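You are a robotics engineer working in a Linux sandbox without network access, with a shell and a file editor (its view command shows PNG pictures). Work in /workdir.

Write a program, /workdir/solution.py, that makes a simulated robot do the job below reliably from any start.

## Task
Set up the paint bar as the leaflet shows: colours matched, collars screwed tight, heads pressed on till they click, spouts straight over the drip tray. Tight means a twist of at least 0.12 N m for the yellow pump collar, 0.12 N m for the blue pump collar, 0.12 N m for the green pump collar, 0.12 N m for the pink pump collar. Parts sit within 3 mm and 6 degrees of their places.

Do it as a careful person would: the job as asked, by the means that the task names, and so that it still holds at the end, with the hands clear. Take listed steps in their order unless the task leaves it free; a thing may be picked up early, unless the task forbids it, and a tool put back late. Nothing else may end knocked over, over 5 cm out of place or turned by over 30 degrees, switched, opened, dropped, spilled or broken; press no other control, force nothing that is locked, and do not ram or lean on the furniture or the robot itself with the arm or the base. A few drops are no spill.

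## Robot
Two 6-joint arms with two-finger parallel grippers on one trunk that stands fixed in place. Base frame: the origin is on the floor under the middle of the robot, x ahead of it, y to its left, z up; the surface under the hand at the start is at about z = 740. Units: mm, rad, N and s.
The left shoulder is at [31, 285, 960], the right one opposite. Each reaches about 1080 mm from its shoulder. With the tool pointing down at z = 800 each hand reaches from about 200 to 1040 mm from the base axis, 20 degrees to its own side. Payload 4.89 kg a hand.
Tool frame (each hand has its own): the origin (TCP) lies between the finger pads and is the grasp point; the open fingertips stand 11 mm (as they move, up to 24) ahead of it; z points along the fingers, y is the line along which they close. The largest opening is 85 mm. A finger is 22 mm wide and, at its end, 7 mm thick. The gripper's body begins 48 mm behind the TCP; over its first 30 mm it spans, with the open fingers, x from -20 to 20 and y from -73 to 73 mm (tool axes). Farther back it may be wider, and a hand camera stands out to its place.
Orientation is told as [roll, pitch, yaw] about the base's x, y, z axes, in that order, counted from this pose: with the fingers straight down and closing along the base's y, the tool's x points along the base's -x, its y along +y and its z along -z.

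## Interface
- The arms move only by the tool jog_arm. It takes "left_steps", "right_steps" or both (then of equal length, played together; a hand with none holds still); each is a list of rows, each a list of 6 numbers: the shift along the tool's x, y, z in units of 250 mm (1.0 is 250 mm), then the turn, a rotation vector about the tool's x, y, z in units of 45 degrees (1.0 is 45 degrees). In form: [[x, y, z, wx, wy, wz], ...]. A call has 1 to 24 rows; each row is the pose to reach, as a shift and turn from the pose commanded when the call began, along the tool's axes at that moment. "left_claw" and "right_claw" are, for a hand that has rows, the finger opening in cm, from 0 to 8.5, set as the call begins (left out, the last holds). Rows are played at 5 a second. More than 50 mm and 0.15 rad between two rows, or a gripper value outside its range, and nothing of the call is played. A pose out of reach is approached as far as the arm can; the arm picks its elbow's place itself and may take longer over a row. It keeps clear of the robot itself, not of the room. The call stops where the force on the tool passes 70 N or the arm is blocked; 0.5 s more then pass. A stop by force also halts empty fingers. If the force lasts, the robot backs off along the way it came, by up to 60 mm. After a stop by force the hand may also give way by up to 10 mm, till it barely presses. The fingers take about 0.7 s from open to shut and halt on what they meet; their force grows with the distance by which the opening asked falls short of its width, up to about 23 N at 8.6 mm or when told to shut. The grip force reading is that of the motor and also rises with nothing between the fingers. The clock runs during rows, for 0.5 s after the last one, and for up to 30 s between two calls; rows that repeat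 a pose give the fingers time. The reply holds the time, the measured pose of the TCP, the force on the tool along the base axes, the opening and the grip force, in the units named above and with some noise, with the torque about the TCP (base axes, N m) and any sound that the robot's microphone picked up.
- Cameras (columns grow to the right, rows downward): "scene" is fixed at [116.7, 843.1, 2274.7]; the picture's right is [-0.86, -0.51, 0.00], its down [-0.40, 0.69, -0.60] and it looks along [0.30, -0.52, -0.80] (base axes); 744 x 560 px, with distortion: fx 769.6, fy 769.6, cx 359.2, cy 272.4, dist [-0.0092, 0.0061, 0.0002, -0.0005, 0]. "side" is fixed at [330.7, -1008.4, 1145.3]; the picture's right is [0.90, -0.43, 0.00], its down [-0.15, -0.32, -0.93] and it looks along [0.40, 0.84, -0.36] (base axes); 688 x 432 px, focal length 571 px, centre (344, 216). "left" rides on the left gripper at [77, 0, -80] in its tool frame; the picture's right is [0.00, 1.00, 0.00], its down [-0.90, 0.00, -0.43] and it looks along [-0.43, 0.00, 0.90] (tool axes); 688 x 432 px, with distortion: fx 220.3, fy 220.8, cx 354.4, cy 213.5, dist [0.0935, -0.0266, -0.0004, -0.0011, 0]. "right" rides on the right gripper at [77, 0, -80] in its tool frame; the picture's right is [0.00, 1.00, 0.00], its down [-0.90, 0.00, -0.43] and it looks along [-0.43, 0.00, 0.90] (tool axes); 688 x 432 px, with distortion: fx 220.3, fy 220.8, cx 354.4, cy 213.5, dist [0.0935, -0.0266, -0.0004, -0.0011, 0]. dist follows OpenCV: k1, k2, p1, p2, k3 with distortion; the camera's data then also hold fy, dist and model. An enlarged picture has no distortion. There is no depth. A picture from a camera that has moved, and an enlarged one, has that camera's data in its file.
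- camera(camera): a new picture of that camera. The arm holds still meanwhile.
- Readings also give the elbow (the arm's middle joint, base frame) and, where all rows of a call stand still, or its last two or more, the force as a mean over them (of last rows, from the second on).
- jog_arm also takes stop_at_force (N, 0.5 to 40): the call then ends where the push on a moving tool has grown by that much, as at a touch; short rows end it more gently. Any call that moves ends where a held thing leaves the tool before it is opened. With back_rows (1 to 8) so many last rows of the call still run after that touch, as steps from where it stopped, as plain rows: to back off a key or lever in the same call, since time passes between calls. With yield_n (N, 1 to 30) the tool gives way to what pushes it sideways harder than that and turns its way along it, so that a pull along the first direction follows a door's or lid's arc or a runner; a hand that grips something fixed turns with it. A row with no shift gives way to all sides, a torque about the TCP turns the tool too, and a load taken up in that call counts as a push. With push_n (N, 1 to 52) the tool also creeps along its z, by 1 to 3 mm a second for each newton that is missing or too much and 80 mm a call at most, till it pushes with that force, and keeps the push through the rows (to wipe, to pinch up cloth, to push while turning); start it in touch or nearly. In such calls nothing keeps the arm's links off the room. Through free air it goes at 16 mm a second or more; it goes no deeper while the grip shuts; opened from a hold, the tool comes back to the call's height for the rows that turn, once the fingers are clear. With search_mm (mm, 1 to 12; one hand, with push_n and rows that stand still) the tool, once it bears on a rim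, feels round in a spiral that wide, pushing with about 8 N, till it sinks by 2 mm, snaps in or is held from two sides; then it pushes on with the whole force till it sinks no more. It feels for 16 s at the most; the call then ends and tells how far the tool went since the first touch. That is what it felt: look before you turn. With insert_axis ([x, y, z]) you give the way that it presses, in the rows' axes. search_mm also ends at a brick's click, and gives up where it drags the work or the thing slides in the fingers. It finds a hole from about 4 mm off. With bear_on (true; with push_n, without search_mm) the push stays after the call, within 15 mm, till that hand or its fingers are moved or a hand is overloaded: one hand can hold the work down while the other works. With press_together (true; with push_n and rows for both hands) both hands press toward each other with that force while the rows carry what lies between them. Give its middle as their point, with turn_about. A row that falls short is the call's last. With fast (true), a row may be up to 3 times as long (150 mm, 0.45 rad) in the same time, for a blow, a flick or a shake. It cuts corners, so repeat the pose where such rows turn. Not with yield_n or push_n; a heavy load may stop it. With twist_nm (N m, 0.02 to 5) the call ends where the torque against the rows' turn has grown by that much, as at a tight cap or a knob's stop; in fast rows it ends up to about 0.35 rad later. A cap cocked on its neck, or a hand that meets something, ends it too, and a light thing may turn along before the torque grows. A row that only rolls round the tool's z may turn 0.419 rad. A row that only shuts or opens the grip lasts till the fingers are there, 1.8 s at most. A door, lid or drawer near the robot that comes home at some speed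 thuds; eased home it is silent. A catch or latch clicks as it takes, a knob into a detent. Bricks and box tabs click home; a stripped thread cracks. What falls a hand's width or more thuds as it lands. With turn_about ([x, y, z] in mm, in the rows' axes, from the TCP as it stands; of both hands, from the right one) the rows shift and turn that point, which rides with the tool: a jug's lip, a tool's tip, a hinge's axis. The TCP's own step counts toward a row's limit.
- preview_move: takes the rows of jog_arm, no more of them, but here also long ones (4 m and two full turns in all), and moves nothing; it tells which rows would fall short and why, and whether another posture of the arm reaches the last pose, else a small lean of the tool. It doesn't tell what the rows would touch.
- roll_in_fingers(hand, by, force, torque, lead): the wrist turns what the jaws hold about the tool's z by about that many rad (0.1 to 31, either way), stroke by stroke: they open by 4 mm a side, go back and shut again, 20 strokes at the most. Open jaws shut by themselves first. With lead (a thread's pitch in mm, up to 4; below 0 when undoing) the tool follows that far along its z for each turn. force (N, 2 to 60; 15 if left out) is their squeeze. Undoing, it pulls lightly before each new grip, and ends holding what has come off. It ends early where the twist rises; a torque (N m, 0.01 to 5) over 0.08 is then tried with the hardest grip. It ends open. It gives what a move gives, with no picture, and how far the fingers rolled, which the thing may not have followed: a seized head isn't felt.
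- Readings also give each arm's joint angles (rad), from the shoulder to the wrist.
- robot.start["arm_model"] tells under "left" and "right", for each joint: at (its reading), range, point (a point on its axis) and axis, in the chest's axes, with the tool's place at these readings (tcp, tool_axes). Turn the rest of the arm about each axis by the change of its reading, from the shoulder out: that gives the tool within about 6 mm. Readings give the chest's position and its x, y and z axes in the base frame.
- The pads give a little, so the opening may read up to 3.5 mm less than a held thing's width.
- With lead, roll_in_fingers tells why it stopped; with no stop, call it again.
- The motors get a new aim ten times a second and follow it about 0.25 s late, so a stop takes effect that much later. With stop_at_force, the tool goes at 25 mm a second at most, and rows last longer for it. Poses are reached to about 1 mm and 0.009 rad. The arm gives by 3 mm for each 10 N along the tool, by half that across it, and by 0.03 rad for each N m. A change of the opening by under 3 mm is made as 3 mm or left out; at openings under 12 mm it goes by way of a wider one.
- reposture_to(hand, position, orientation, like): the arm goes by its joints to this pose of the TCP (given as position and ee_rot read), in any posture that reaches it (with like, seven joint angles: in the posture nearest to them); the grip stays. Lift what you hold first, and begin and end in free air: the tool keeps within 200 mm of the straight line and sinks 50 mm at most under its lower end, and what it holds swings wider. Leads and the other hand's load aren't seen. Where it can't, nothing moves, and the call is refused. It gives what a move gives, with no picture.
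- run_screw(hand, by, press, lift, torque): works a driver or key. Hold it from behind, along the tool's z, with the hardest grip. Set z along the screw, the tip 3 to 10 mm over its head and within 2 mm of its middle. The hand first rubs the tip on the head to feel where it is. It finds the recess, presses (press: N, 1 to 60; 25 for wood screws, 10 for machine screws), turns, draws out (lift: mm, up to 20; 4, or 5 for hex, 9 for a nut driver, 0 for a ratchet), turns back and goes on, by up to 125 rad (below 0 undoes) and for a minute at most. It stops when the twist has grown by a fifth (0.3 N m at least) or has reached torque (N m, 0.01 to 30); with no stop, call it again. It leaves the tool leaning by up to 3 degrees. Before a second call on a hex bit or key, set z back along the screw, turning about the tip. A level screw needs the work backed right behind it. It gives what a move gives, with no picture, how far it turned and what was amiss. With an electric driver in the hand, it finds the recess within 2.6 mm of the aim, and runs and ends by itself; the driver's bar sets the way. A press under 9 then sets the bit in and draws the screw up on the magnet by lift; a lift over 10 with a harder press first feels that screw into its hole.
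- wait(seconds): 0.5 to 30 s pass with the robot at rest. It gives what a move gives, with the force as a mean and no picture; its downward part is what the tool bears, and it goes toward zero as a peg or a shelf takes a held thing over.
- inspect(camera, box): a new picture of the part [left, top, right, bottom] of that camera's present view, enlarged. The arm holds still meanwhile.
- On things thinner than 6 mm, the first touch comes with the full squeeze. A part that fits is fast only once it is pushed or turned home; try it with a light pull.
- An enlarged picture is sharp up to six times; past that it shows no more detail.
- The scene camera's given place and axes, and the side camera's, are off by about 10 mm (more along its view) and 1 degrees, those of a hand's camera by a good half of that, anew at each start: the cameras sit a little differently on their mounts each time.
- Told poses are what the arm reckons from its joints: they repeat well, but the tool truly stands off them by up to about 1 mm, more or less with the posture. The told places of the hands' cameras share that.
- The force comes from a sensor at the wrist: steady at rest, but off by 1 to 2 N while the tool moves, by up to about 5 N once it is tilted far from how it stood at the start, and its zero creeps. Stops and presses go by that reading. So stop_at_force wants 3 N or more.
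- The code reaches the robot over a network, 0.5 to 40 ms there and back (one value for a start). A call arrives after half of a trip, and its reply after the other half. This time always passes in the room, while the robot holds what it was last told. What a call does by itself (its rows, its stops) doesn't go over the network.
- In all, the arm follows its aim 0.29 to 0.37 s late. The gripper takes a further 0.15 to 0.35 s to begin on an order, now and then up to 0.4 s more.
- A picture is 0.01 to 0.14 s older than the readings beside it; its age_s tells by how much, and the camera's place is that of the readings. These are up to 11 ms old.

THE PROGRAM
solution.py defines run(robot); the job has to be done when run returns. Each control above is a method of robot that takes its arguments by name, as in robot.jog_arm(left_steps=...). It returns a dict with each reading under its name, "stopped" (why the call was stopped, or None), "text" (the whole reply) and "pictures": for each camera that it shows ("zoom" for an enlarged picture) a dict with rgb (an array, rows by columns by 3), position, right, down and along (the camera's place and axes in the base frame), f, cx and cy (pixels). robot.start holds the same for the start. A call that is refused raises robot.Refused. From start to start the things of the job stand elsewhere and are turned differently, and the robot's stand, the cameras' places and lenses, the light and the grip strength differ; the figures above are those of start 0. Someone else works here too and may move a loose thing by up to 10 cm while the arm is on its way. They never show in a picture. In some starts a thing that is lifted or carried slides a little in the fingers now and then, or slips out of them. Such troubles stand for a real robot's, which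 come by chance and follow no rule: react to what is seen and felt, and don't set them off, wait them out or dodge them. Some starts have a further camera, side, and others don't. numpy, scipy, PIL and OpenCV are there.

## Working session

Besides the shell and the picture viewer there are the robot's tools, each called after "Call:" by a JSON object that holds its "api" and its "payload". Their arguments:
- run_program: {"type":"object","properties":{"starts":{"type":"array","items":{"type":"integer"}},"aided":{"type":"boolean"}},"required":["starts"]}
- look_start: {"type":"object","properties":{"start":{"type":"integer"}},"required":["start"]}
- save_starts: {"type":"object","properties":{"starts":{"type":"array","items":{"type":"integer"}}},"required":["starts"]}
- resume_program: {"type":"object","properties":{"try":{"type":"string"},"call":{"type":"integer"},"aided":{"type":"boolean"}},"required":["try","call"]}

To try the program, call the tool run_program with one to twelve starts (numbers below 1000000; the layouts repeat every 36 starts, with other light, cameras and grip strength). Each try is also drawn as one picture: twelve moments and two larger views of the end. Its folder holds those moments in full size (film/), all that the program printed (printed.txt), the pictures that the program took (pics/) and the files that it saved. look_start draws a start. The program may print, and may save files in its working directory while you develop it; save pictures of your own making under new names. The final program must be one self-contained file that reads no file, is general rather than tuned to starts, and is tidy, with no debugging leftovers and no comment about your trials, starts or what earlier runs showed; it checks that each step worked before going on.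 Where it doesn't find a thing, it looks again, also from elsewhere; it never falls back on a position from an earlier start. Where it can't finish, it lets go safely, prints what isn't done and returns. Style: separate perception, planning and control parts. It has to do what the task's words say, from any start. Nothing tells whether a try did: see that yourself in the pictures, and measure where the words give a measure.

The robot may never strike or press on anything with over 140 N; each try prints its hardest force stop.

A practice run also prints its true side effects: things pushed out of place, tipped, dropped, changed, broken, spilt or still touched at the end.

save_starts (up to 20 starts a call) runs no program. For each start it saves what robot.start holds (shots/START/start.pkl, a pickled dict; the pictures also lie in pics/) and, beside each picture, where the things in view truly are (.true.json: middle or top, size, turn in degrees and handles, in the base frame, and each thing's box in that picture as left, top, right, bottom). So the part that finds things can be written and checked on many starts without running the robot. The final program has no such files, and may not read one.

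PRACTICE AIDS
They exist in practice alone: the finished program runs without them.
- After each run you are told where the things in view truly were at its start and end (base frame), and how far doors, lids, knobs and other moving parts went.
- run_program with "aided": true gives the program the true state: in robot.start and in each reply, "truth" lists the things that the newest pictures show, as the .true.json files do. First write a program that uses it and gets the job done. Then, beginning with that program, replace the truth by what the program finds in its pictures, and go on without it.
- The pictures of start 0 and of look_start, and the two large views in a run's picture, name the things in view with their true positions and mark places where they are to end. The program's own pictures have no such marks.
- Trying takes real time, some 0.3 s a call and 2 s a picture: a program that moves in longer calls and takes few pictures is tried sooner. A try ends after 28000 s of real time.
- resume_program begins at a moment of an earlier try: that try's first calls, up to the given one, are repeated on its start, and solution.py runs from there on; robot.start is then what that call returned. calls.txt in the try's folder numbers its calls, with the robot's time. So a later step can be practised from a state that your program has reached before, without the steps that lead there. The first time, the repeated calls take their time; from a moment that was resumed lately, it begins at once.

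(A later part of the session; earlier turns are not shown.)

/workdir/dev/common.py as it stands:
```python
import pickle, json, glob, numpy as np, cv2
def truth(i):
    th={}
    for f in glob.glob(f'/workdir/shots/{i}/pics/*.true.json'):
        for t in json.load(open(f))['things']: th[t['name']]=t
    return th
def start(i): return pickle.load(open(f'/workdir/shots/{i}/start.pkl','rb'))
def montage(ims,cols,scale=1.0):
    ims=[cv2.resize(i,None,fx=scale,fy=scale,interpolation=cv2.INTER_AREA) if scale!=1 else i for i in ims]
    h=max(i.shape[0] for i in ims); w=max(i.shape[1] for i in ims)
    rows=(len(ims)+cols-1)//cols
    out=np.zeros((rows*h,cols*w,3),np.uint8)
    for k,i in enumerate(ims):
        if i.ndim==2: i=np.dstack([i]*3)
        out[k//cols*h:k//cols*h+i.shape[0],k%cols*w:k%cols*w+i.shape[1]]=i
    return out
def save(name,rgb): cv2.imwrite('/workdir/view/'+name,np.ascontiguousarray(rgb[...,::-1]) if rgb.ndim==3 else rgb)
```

```bash
cd /workdir && cat src/50_job.py | sed -n 330,630p; cat dev/hook.py; cat dev/tr.sh; cat dev/lib.py
```

```text
        sag = (hand.tool @ held - on_lip)[2, 3]
        self.load = self.load._replace(held=inv(hand.tool) @ shift(z=-sag) @ hand.tool @ held)
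        hand.go(shift(z=8) @ scene.nearest_place(tray) @ shift(z=FITTINGS["tray"].meeting) @ inv(self.load.held))

    def shuffle(self, tray):
        """Slides the held tray about in its recess under a light push, till both ends are down."""
        hand, across = self.hand, self.scene.stand.pose[:2, :2]
        middle = self.scene.nearest_place(tray) @ inv(self.load.held)
        for offset in ((2.5, 0), (-2.5, 0), (0, 3), (0, -3), (1, 6), (-1, -6), (-1, 9), (1, -9)):
            if not self.is_in(tray):
                step = across @ offset + (middle - hand.aim)[:2, 3]
                hand.go(shift(*step) @ hand.aim, 1.3, push_n=6, insert_axis=hand.downward)

    def line_up(self, part):
        """Looks at the held part and its place, and brings it straight down till they nearly meet."""
        scene, hand, (meeting, entered, overview, _) = self.scene, self.hand, FITTINGS[part.kind]
        half_x, half_y = {"bottle": (62, 62), "tray": (50, 170)}.get(part.kind, (32, 32))
        surroundings = block((-half_x, half_x), (-half_y, half_y), (-12, 28))
        for _ in range(3):
            view = self.check_load(carry(scene.nearest_place(part), surroundings))
            self.check_stand(view)
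            if part.kind == "head":
                scene.confirm(scene.base_of(part), view, UNMOVED)
            tool = scene.nearest_place(part) @ inv(self.load.held)
            room = np.min(clearance(hand.arm, shift(z=[entered]) @ tool, hand.gap, scene.others(part)))
            if room < -3 or hand.arm.spare(shift(z=meeting) @ tool) < 0:
                raise Trouble(f"the {part.name} has turned too far in the fingers")
            level = shift(z=max(hand.aim[2, 3] - tool[2, 3], meeting + 8)) @ tool
            if mismatch(part, part.pose, level @ self.load.held) < 20:
                break
            self.travel(shift(z=overview) @ tool)
        hand.go(level)
        if part.kind == "tray":
            self.gauge(part)
            tool = scene.nearest_place(part) @ inv(self.load.held)
        if not hand.go(shift(z=meeting + 3) @ tool, 5, stop_at_force=6) and self.height_of(part) > meeting + 6:
            raise Trouble(f"the {part.name} met something on its way down")

    def insert(self, part):
        """Lowers the held part into what takes it."""
        hand, (meeting, _, overview, push) = self.hand, FITTINGS[part.kind]
        for attempt in range(3):
            self.line_up(part)
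            hand.lower(meeting + 7, 4.5, 3)
            if self.height_of(part) > meeting - 2 and (attempt or part.kind != "pump"):
                hand.feel_in(9, 6 if part.kind == "pump" else 3 + 1.5 * attempt)
            if part.kind == "tray":
                self.shuffle(part)
            elif self.height_of(part) <= meeting - 2 and (part.kind == "head" or not self.is_in(part)):
                hand.lower(self.height_of(part) + 0.7 * push, push, 27 / push)
                if part.kind == "head" and not hand.clicked:
                    hand.send(np.zeros((8, 6)), push_n=HARD_PUSH, insert_axis=hand.downward)
            self.check_grip()
            if self.is_in(part):
                return
            hand.go(shift(z=overview - self.height_of(part)) @ hand.aim)
        raise Trouble(f"the {part.name} does not go in")

    def check_seat(self, part):
        """Looks whether a part that has been let go stands at its place."""
        scene, tray = self.scene, part.kind == "tray"
        view = self.look_over(part) if tray else self.hand.look()
        scene.confirm(scene.stand, view)
        if not (scene.confirm(part, view, PUT_LEVEL if tray else JUST_PUT) and scene.note_seating(part)):
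            self.missing.add(part)
            raise Moved(f"the {part.name} is not seen at its place")

    def seat(self, part, plan):
        """Carries a part to its place and leaves it there."""
        self.pick(part, plan)
        self.travel(shift(z=self.target(part).rise) @ plan.goal @ plan.grasp.tool)
        self.insert(part)
        if part.kind == "head" and self.hand.clicked:
            self.fastened.add(part)
        self.let_go()
        self.check_seat(part)

    # ---- screwing and pressing ---------------------------------------------------------

    def turn_collar(self, pump, gripping, degrees, torque, pushing):
        """One stroke: grips the collar, turns it and lets go; gives the highest torque that is certain."""
        hand, centre = self.hand, pump.pose[:3, 3]
        upright = gripping[2, 2] < -0.999
        if not hand.go(frame(centre) @ gripping, 5, stop_at_force=8):
            raise Trouble(f"the fingers met something at the {pump.name}")
        slack = hand.twist_about(centre)
        hand.grip(0)
        if not 28 < hand.gap < 37:
            raise Trouble(f"the fingers missed the {pump.name}")
        guards, step = {}, 2.5
        if pushing:
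            guards, step = {"push_n": 4, "insert_axis": hand.downward}, 15 if upright else 8
            hand.send(np.zeros((3, 6)), **guards)
        axis = (hand.aim @ inv(gripping))[:3, 3]
        before = hand.twist_about(axis) - slack
        free = hand.sweep(axis, degrees, step, THREAD_LEAD, twist_nm=torque, **guards)
        if not free and "torque" not in hand.reply["stopped"]:
            raise Trouble(f"the hand was stopped at the {pump.name}: {hand.reply['stopped']}")
        twist = hand.twist_about(axis) - slack if free else before - np.sign(degrees) * torque
        moved = twist_of(hand.tool @ inv(gripping))
        pump.pose = frame(np.r_[centre[:2], max(moved[2], self.scene.nearest_place(pump)[2, 3])])
        hand.grip(43)
        back = np.sign(degrees) * np.degrees(moved[5])
        hand.sweep(axis, -np.sign(degrees) * ((back + 10) % 360 - 10), 23 if upright else 8)
        return abs(twist)

    def screw(self, pump):
        """Runs a pump's collar down its bottle's thread and tightens it."""
        scene = self.scene
        stroke = plan_stroke(pump, self.arms, scene.known, self.active)
        if stroke is None:
            raise Trouble(f"no hand can turn the {pump.name}")
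        hand, gripping = self.use(stroke.arm), turn("z", stroke.start) @ stroke.grip
        self.travel(hand.arm.within_reach(frame(pump.pose[:3, 3]) @ gripping @ shift(z=-45), 1), 48)
        self.check_stand(hand.look())
        pump.pose = frame(np.r_[scene.nearest_place(pump)[:2, 3], pump.pose[2, 3]])
        hand.go(hand.arm.within_reach(shift(z=22) @ pump.pose @ gripping, -2))
        for _ in range(int(1500 / stroke.span) + 3):
            if self.turn_collar(pump, gripping, 15 - stroke.span, 0.1, True) > 0.07 \
                    and self.turn_collar(pump, gripping, -30, TIGHTENING, False) > TIGHT:
                break
        else:
            raise Trouble(f"the {pump.name} does not get tight")
        self.back_off()
        self.check_seat(pump)
        if scene.misplacement(pump)[1] > 3:
            raise Moved(f"the {pump.name} is stuck above its seat")
        pump.pose = scene.nearest_place(pump)
        self.fastened.add(pump)

    def press(self, head):
        """Presses a head home with the shut fingertips."""
        arm, tool = plan_press(head, self.arms, self.scene.known, self.active)
        hand = self.use(arm)
        self.travel(shift(z=25) @ tool, 0)
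        hand.go(shift(z=6) @ tool)
        if not hand.lower(22, 4, 2):
            raise Trouble(f"the fingertips missed the {head.name}")
        hand.send(np.zeros((8, 6)), push_n=HARD_PUSH, insert_axis=hand.downward)
        self.fastened.add(head)
        self.straightened.discard(head)
        self.back_off(45)
        hand.grip(60)
        head.pose = shift(z=-self.scene.misplacement(head)[1] / 2) @ head.pose
        self.check_seat(head)

    def straighten(self, head):
        """Pinches a head's spout, which lines it up with the pads, and turns it straight over the tray."""
        scene, place = self.scene, self.scene.nearest_place(head)
        head.pose = place @ frame(rotvec=UP * twist_of(inv(place) @ head.pose)[5])
        plan = plan_transfer(head, Target(place[None], 0, (), True), self.arms, scene.known, self.active,
                             SPOUT_PINCHES)
        if plan is None:
            raise Trouble(f"no hand can turn the {head.name}")
        self.take(head, plan)
        askew = np.degrees(twist_of(scene.nearest_place(head) @ inv(self.hand.tool @ self.load.held))[5])
        if abs(askew) > 0.7 and not self.hand.sweep(head.pose[:3, 3], askew, 6, twist_nm=0.3):
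            raise Trouble(f"the {head.name} does not turn")
        self.let_go()
        self.straightened.add(head)
        self.check_seat(head)

    # ---- the order of the work ---------------------------------------------------------

    def finishing(self, part):
        """What a seated part still needs: a method that does it, or None."""
        if part.kind == "pump" and part not in self.fastened:
            return self.screw
        if part.kind == "head":
            if part not in self.fastened or self.scene.misplacement(part)[1] > 3.5:
                return self.press
            if part not in self.straightened:
                return self.straighten
        return None

    def done(self, part):
        return part in self.scene.seated and part not in self.missing and not self.finishing(part)

    def next_step(self, parts):
        """The part that is easiest to go on with, and a function that does its next step."""
        scene = self.scene
        if scene.stand in self.missing:
            return parts[0], partial(self.look_for, scene.stand)
        for part in parts:
            if part in self.missing:
                return part, partial(self.look_for, part)
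        for part in parts:
            if part in scene.seated:
                return part, partial(self.finishing(part), part)
        blockers = {part: in_the_way(part, self.target(part), scene.known) for part in parts}
        for planner, action in ((plan_transfer, self.seat), (plan_relay, self.relay)):
            plans = [(planner(part, self.target(part), self.arms, scene.known, self.active), part)
                     for part in parts if not blockers[part]]
            plans = [entry for entry in plans if entry[0]]
            if plans:
                plan, part = min(plans, key=lambda entry: entry[0].cost)
                return part, partial(action, part, plan)
        return self.make_room(parts, sum(blockers.values(), []))

    def make_room(self, parts, blockers):
        """A step, and the body that it is for, after which one of these stuck parts may go on."""
        scene = self.scene
        loose = [other for other in scene.known if other in scene.parts and other not in scene.seated]
        crowds = {part: beside(part, loose) for part in parts}
        for other in blockers + sum(crowds.values(), []):
            if other in loose and self.effort[other] < PATIENCE:
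                if other in self.missing:
                    return other, partial(self.look_for, other)
                if plan := plan_relay(other, None, self.arms, scene.known, self.active):
                    return other, partial(self.relay, other, plan)
        for part in parts:
            light = [other for other in crowds[part] if other.kind in ("pump", "head")]
            firm = [other for other in scene.known if other not in light]
            if light and (plan := plan_relay(part, None, self.arms, firm, self.active)):
                return part, partial(self.relay, part, plan, light)
        for part in parts if scene.holder.pose is not None else ():
            if plan := plan_freeing(part, scene.holder, self.arms, scene.known):
                return part, partial(self.free, part, plan)
        return None, None

    def attempt(self, part, step):
        """Does one step for a part, and clears up if it fails."""
        self.effort[part] += 0.3
        try:
            step()
        except Trouble as trouble:
            print(trouble)
            if isinstance(trouble, Lost):
                self.effort[part] += 3
            elif isinstance(trouble, Moved):
                part.tried_grasps.clear()
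            else:
                self.effort[part] += 0.7
                self.recover(part)

    def do_all(self, parts):
        """Works at these parts till each is done or has failed too often."""
        scene = self.scene
        while True:
            left = [part for part in parts if not self.done(part) and self.effort[part] < PATIENCE
                    and (scene.base_of(part) is scene.stand or self.done(scene.base_of(part)))]
            part, step = self.next_step(left) if left else (None, None)
            if part is None:
                return
            self.attempt(part, step)

    def bring_forward(self):
        """Fetches small parts from behind the stand that would be out of reach once it is full."""
        scene, future = self.scene, self.scene.when_finished()
        for part in [*scene.pumps.values(), *scene.heads.values()]:
            if part in self.missing or part.pose[0, 3] < scene.stand.pose[0, 3]:
                continue
            later, now = (plan_relay(part, None, self.arms, bodies, self.active) for bodies in (future, scene.known))
            if now and (not later or later.cost > now.cost + 6):
                self.attempt(part, partial(self.relay, part, now))

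    def inspect(self):
        """Looks the whole bar over, and notes heads that are no longer as they were left."""
        scene, arm = self.scene, self.active or self.arms[0]
        tools = poses_round(arm, carry(scene.stand.pose, UP * 130)[0])
        for view in self.views_from(arm, tools, carry(scene.stand.pose, STAND.box * (1, 1, 4))):
            self.check_stand(view)
            for head in scene.heads.values():
                if head in scene.seated and not scene.confirm(head, view, SWIVELLED):
                    self.missing.add(head)
                elif head in scene.seated and scene.misplacement(head)[3] > 5:
                    self.straightened.discard(head)
            return

    def run(self):
        scene = self.scene
        self.survey()
        self.bring_forward()
        for _ in range(3):
            for parts in (scene.bottles.values(), scene.pumps.values(), [scene.tray], scene.heads.values()):
                self.do_all(list(parts))
            self.inspect()
            if all(map(self.done, scene.parts)):
                break


def run(robot):
    job = Job(robot)
    for step in (job.run, job.return_holder, job.park):
        try:
            step()
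        except Trouble as trouble:
            print(trouble)
    undone = [part.name for part in job.scene.parts if not job.done(part)]
    undone += ["putting the holder back"] * (job.holder_home is not None)
    print("Not done: " + ", ".join(undone) if undone else "The paint bar is set up.")


# ---------------- DEV HOOK ----------------
import pickle as _pk, time as _tm, traceback as _tb, functools as _ft, builtins as _bi
np.set_printoptions(precision=1,suppress=True,linewidth=200)
_F=open('trace.txt','w'); _LOG=[]; _S={'t':0,'n':0,'truth':{},'job':None,'depth':0,'t0':_tm.time()}
def _w(*a): _bi.print(f"{_S['t']:6.1f} #{_S['n']:3d}"+' '*_S['depth'],*a,file=_F,flush=True)
class _Abort(Exception): pass
def print(*a):
    _bi.print(f"[{_S['t']:.0f}s #{_S['n']}]",*a); _w('PRINT',*a); _S['p']=_S.get('p',0)+(1+2*('not to be seen' in str(a[0])))*('moved' not in str(a[0]))
    if (_S['p']>7 or _S['t']>1300) and 'done' not in str(a[0]) and 'set up' not in str(a[0]): raise _Abort()
def _fmt(a):
    if isinstance(a,Body): return a.name
    if isinstance(a,Transfer):
        return f"<{a.arm.name} w{a.grasp.width:.0f}/{a.grasp.opening:.0f} c{a.cost:.1f} place-lean {angle_between((a.goal@a.grasp.tool)[:3,2],-UP):.0f} exit {a.exit[-1][:3,3]} goal {a.goal[:3,3]}>"
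    if isinstance(a,np.ndarray) and a.shape==(4,4): t=twist_of(a); return f"{t[:3]}/{np.degrees(t[3:])}"
    if isinstance(a,(float,np.floating)): return f'{a:.2f}'
    if isinstance(a,(int,bool,np.bool_,type(None),str)): return str(a)
    return '.'
def _true(b):
    for n,t in _S['truth'].items():
        if (b.colour or '') in n and {'pump':'collar','stand':'bar stand'}.get(b.kind,b.kind) in n:
            c=carry(b.pose,np.array({'bottle':(0,0,49.5),'pump':(0,0,-25),'head':(23.5,0,10.2),'tray':(0,0,10),'stand':(0,0,18),'holder':(0,0,40)}.get(b.kind,(0,0,132))))[0]
            return f"est-true {c-t['centre']} true {t['centre']} yaw {t['yaw']} tilt {t['tilt']}"
    return ''
class _Proxy:
    def __init__(s,r): s._r=r; s.start=r.start; s.Refused=r.Refused; _S['truth'].update({t['name']:t for t in r.start.get('truth') or []})
    def __getattr__(s,name):
        def call(**k):
            r=getattr(s._r,name)(**k); _S['n']+=1; _S['t']=r.get('time',_S['t'])
            _S['truth'].update({t['name']:t for t in r.get('truth') or []})
            if name=='jog_arm':
                h='left' if 'left_steps' in k else 'right'; rows=np.array(k[h+'_steps'])
                ex=[l for l in r['text'].split('\n') if not l.startswith(('left','right','chest','time'))]
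                _w(' >',h[0],len(rows),{a:b for a,b in k.items() if 'steps' not in a and 'axis' not in a} or '',r[h+'_position'],np.degrees(r[h+'_ee_rot']),'F',r[h+'_ft_force'],'Tz',r[h+'_ft_torque'][2],'gap',r[h+'_finger_gap'],' | '.join(ex)[:150])
            return r
        return call
def _wrap(cls,name,after=None,quiet=False):
    f=getattr(cls,name)
    @_ft.wraps(f)
    def g(self,*a,**k):
        if not quiet: _w(name,*map(_fmt,a))
        _S['depth']+=1
        try: r=f(self,*a,**k)
        finally: _S['depth']-=1
        if after: after(self,r,*a)
        return r
    setattr(cls,name,g)
for _n in ('survey','look_for','pick','let_go','lay_down','relay','recover','line_up','insert','seat','screw','put_aside','set_down','withdraw','park','press','straighten','inspect','slide_holder','free','return_holder','bring_forward'):
    if hasattr(Job,_n): _wrap(Job,_n)
_ag=agreement
def agreement(b,v,s): _S['q']=_ag(b,v,s); return _S['q']
_fd=find
def find(*a): r=_fd(*a); _S['q']=r[0]; return r
def _after(tag):
    return lambda s,r,b,*a:_w(tag,b.name,_fmt(r),f"q={_S.get('q',0):.2f}",*((_fmt(b.pose),_true(b)) if b.pose is not None else ()))
_wrap(Scene,'locate',_after('locate'),True); _wrap(Scene,'confirm',_after('confirm'),True)
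_wrap(Scene,'in_hand',lambda s,r,b,v,held:_w('in_hand',b.name,f"q={_ag([b.at(v.tool@r)],[v],s.known):.2f}",*((_fmt(r@inv(held)),'d',r[:3,3]-held[:3,3],_true(b.at(v.tool@r))) if r is not None else ('LOST',))),True)
_wrap(Job,'turn_collar',lambda s,r,b,g,d,t,p:_w('stroke',d,'twist %.2f'%r,'z %.1f'%b.pose[2,3]),True)
_wrap(Scene,'note_seating',lambda s,r,b:_w('seating',b.name,r,np.array(s.misplacement(b))),True)
#,lambda s,r,b:_w('misplacement',b.name,np.array(r)),True)
_vi=View.__init__
def _view_init(self,camera,picture,tool,gap):
    _vi(self,camera,picture,tool,gap); j=_S['job']
    pic=dict(picture); pic['rgb']=cv2.imencode('.png',pic['rgb'])[1]
    _LOG.append(dict(n=_S['n'],hand='left' if j.hands[0].camera is camera else 'right',pic=pic,tool=tool,gap=gap,correction=camera.correction,gains=camera.gains,
        poses={b.name:b.pose for b in j.scene.known},truth=list(_S['truth'].values()),load=j.load and (j.load[0].name,j.load[2])))
    _w('view',len(_LOG)-1,'zoom %.1f'%self.zoom)
View.__init__=_view_init
_ji=Job.__init__
def _job_init(self,robot): _ji(self,robot); _S['job']=self
Job.__init__=_job_init
_run=run
def run(robot):
    try: _run(_Proxy(robot))
    except _Abort: _bi.print('ABORT')
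    except Exception: _bi.print(_tb.format_exc()[-900:]); _w(_tb.format_exc())
    finally:
        _pk.dump(_LOG,open('log.pkl','wb')); _bi.print('wall',round(_tm.time()-_S['t0']),'cpu',round(_tm.process_time()),'views',len(_LOG))
_nt=Scene.note_turned_over
def _nto(s,h,v):
    sc=[refine([h],st,spread_of(h.at(st)),[v],s.known,FINE)[0] for st in (h.pose,h.pose@TURNED_OVER)]
    _w('sideup',h.name,'est tilt %.0f'%angle_between(h.pose[:3,2],UP),'same %.2f over %.2f'%tuple(sc),_true(h)); return _nt(s,h,v)
Scene.note_turned_over=_nto
#!/bin/bash
# tr.sh run from-call to-call [grep -v pattern]
awk -v a=$2 -v b=$3 '{s=substr($0,9,4)+0; if(s>=a&&s<=b)print}' /workdir/runs/$1/trace.txt | sed -E 's/stopped in row/STOP/; s/\((left|right) hand\): the//; s/; the comm.*//; s/  +/ /g; s/\[ /[/g; s/(left|right)_claw/claw/; s/stop_at_force/saf/; s/force on the tool changed by as much as was asked/force/' | tr -d "'" | grep -v -E "${4:-^$}" | cut -c1-${W:-185}
import os; os.environ["OMP_NUM_THREADS"]="1"; os.environ["OPENBLAS_NUM_THREADS"]="1"
import sys,time; sys.path.insert(0,'/workdir/dev')
from common import *
for _f in sorted(glob.glob('/workdir/src/[0-9]*.py')): exec(compile(open(_f).read(),_f,'exec'))
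np.set_printoptions(precision=2,suppress=True,linewidth=170)
PAL=np.array([(0,0,0),(0,0,0),(110,110,110),(255,255,255),(200,150,90),(90,40,20),(255,230,0),(30,80,255),(0,180,0),(255,110,180)],np.uint8)
def true_body(t):
    n=t['name']; c=np.array(t['centre'],float); yaw=t['yaw']; col=next((k for k in COLOURS if k in n),None)
    if 'holder' in n: return Body('holder',None,shift(c[0],c[1],TABLE)@turn('z',yaw+90))
    if 'stand' in n: return Body('stand',None,shift(c[0],c[1],TABLE)@turn('z',yaw+90))
    if 'tray' in n: return Body('tray',None,shift(c[0],c[1],c[2]-10)@turn('z',yaw+90))
    if 'bottle' in n: return Body('bottle',col,shift(*c)@turn('z',yaw)@turn('x',t['tilt'])@shift(z=-49.3))
    if 'collar' in n: return Body('pump',col,shift(*c)@turn('z',yaw)@turn('x',t['tilt'])@shift(z=25))
    if 'head' in n: return Body('head',col,shift(*c)@turn('z',yaw-90)@shift(-23.5,0,-10.2))
    if 'leaf' in n or 'card' in n: return Body('leaflet',None,shift(c[0],c[1],TABLE)@turn('z',yaw+90))
def true_bodies(things):
    return {b.name:b for b in map(true_body,things) if b}
def load_views(path):
    L=pickle.load(open(path,'rb')); cams={}; V=[]; th={}
    for l in L:
        if l['hand'] not in cams: cams[l['hand']]=Camera(l['pic'])
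        v=View(cams[l['hand']],l['pic'],l['tool'],l.get('gap',85)); v.hand=l['hand']; V.append(v)
        th.update({t['name']:t for t in l.get('truth') or []})
    return V,cams,th
def overlay(view,bodies,scenery=None,scale=1):
    im=cv2.resize(view.rgb,None,fx=scale,fy=scale,interpolation=cv2.INTER_CUBIC)
    for b in bodies:
        line=trace(view,b,[o for o in (scenery or bodies) if o.name!=b.name],True)
        if not len(line.points): continue
        off,w=find_edges(view,line,2.5); off[w==0]=np.nan
        for p,o,d in zip(line.pixels,off,line.depths):
            c=(0,0,255) if np.isnan(o) else (0,255,0) if abs(o)<max(1,.9*view.f/d) else (255,0,0)
            x,y=((p+.5)*scale-.5).round().astype(int); im[y:y+1+(scale>1),x:x+1+(scale>1)]=c
    return im
def true_scene(i):
    th=truth(i); B=true_bodies(th.values())
    if 'stand' not in B: B['stand']=Body('stand',None,shift(859,-40,TABLE))
    S=B['stand'].pose
    if 'holder' not in B: B['holder']=Body('holder',None,shift(949,-306,TABLE) if i==4 else S@shift(90,-335))
    if 'leaflet' not in B: B['leaflet']=Body('leaflet',None,S@shift(315,-25,0))
    B['room']=Body('room',None,S)
    if i==14: B['green pump'].pose=B['green pump'].pose@shift(z=-50)@turn('x',180)
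    return B
def level_pump(b):
    z=b.pose[:3,2]; y=unit(np.cross(UP,z)) if abs(z[2])<.999 else b.pose[:3,1]
    P=b.pose.copy(); P[:3,:3]=np.c_[np.cross(y,z),y,z]; b.pose=P
class Log:
    def __init__(s,run):
        s.L=pickle.load(open(f'/workdir/runs/{run}/log.pkl','rb')); s.cams={}
        for l in s.L:
            l['pic']['rgb']=cv2.imdecode(l['pic']['rgb'],1)
            if l['hand'] not in s.cams: s.cams[l['hand']]=Camera(l['pic'])
        s.final={l['hand']:l['correction'] for l in s.L}
    def view(s,i,final=True):
        l=s.L[i]; c=s.cams[l['hand']]; c.correction=s.final[l['hand']] if final else l['correction']
        return View(c,l['pic'],l['tool'],l['gap'])
    def scene(s,i):
        sc=Scene()
        for b in [sc.stand,sc.room,sc.leaflet,sc.holder]+sc.parts: b.pose=s.L[i]['poses'].get(b.name)
        sc.pockets={c:3-k for k,c in enumerate(COLOURS)}
        sc.by={b.name:b for b in [sc.stand,sc.room,sc.leaflet,sc.holder]+sc.parts}
        return sc
    def truth(s,i): return true_bodies(s.L[i]['truth'])
def arms_of(i): s=start(i%36); return [Arm(h,s) for h in('left','right')]
def by_call(G,n): return [i for i,l in enumerate(G.L) if l['n']==n][0]
def show(G,n,names=None,est=False):
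    i=by_call(G,n); v=G.view(i); T={b.name:b for b in G.scene(i).known} if est else G.truth(i)
    im=overlay(v,[b for k,b in T.items() if k!='room' and (names is None or k in names)],[b for k,b in T.items() if k!='room'])
    cv2.putText(im,str(n),(30,30),0,.7,(255,0,0),2); return im
COLS={'yellow':(200,180,0),'blue':(30,80,255),'green':(0,150,0),'pink':(255,80,160),None:(90,60,30)}
def topdown(bodies,extra=(),x0=400,x1=1200,y0=-650,y1=650,s=0.6,title=''):
    im=np.full((int((x1-x0)*s),int((y1-y0)*s),3),255,np.uint8)
    px=lambda P:np.c_[(y1-P[:,1])*s,(x1-P[:,0])*s].round().astype(np.int32)
    for b in bodies:
        if b.kind=='room': continue
        for p in b.shape.solids: cv2.polylines(im,[cv2.convexHull(px(carry(b.pose,p.corners)))],True,COLS[b.colour],1)
    for pose,shape in extra:
        for p in shape.solids: cv2.polylines(im,[cv2.convexHull(px(carry(pose,p.corners)))],True,(255,0,0),1)
    cv2.putText(im,str(title),(10,25),0,.7,(0,0,0),2)
    return im
```

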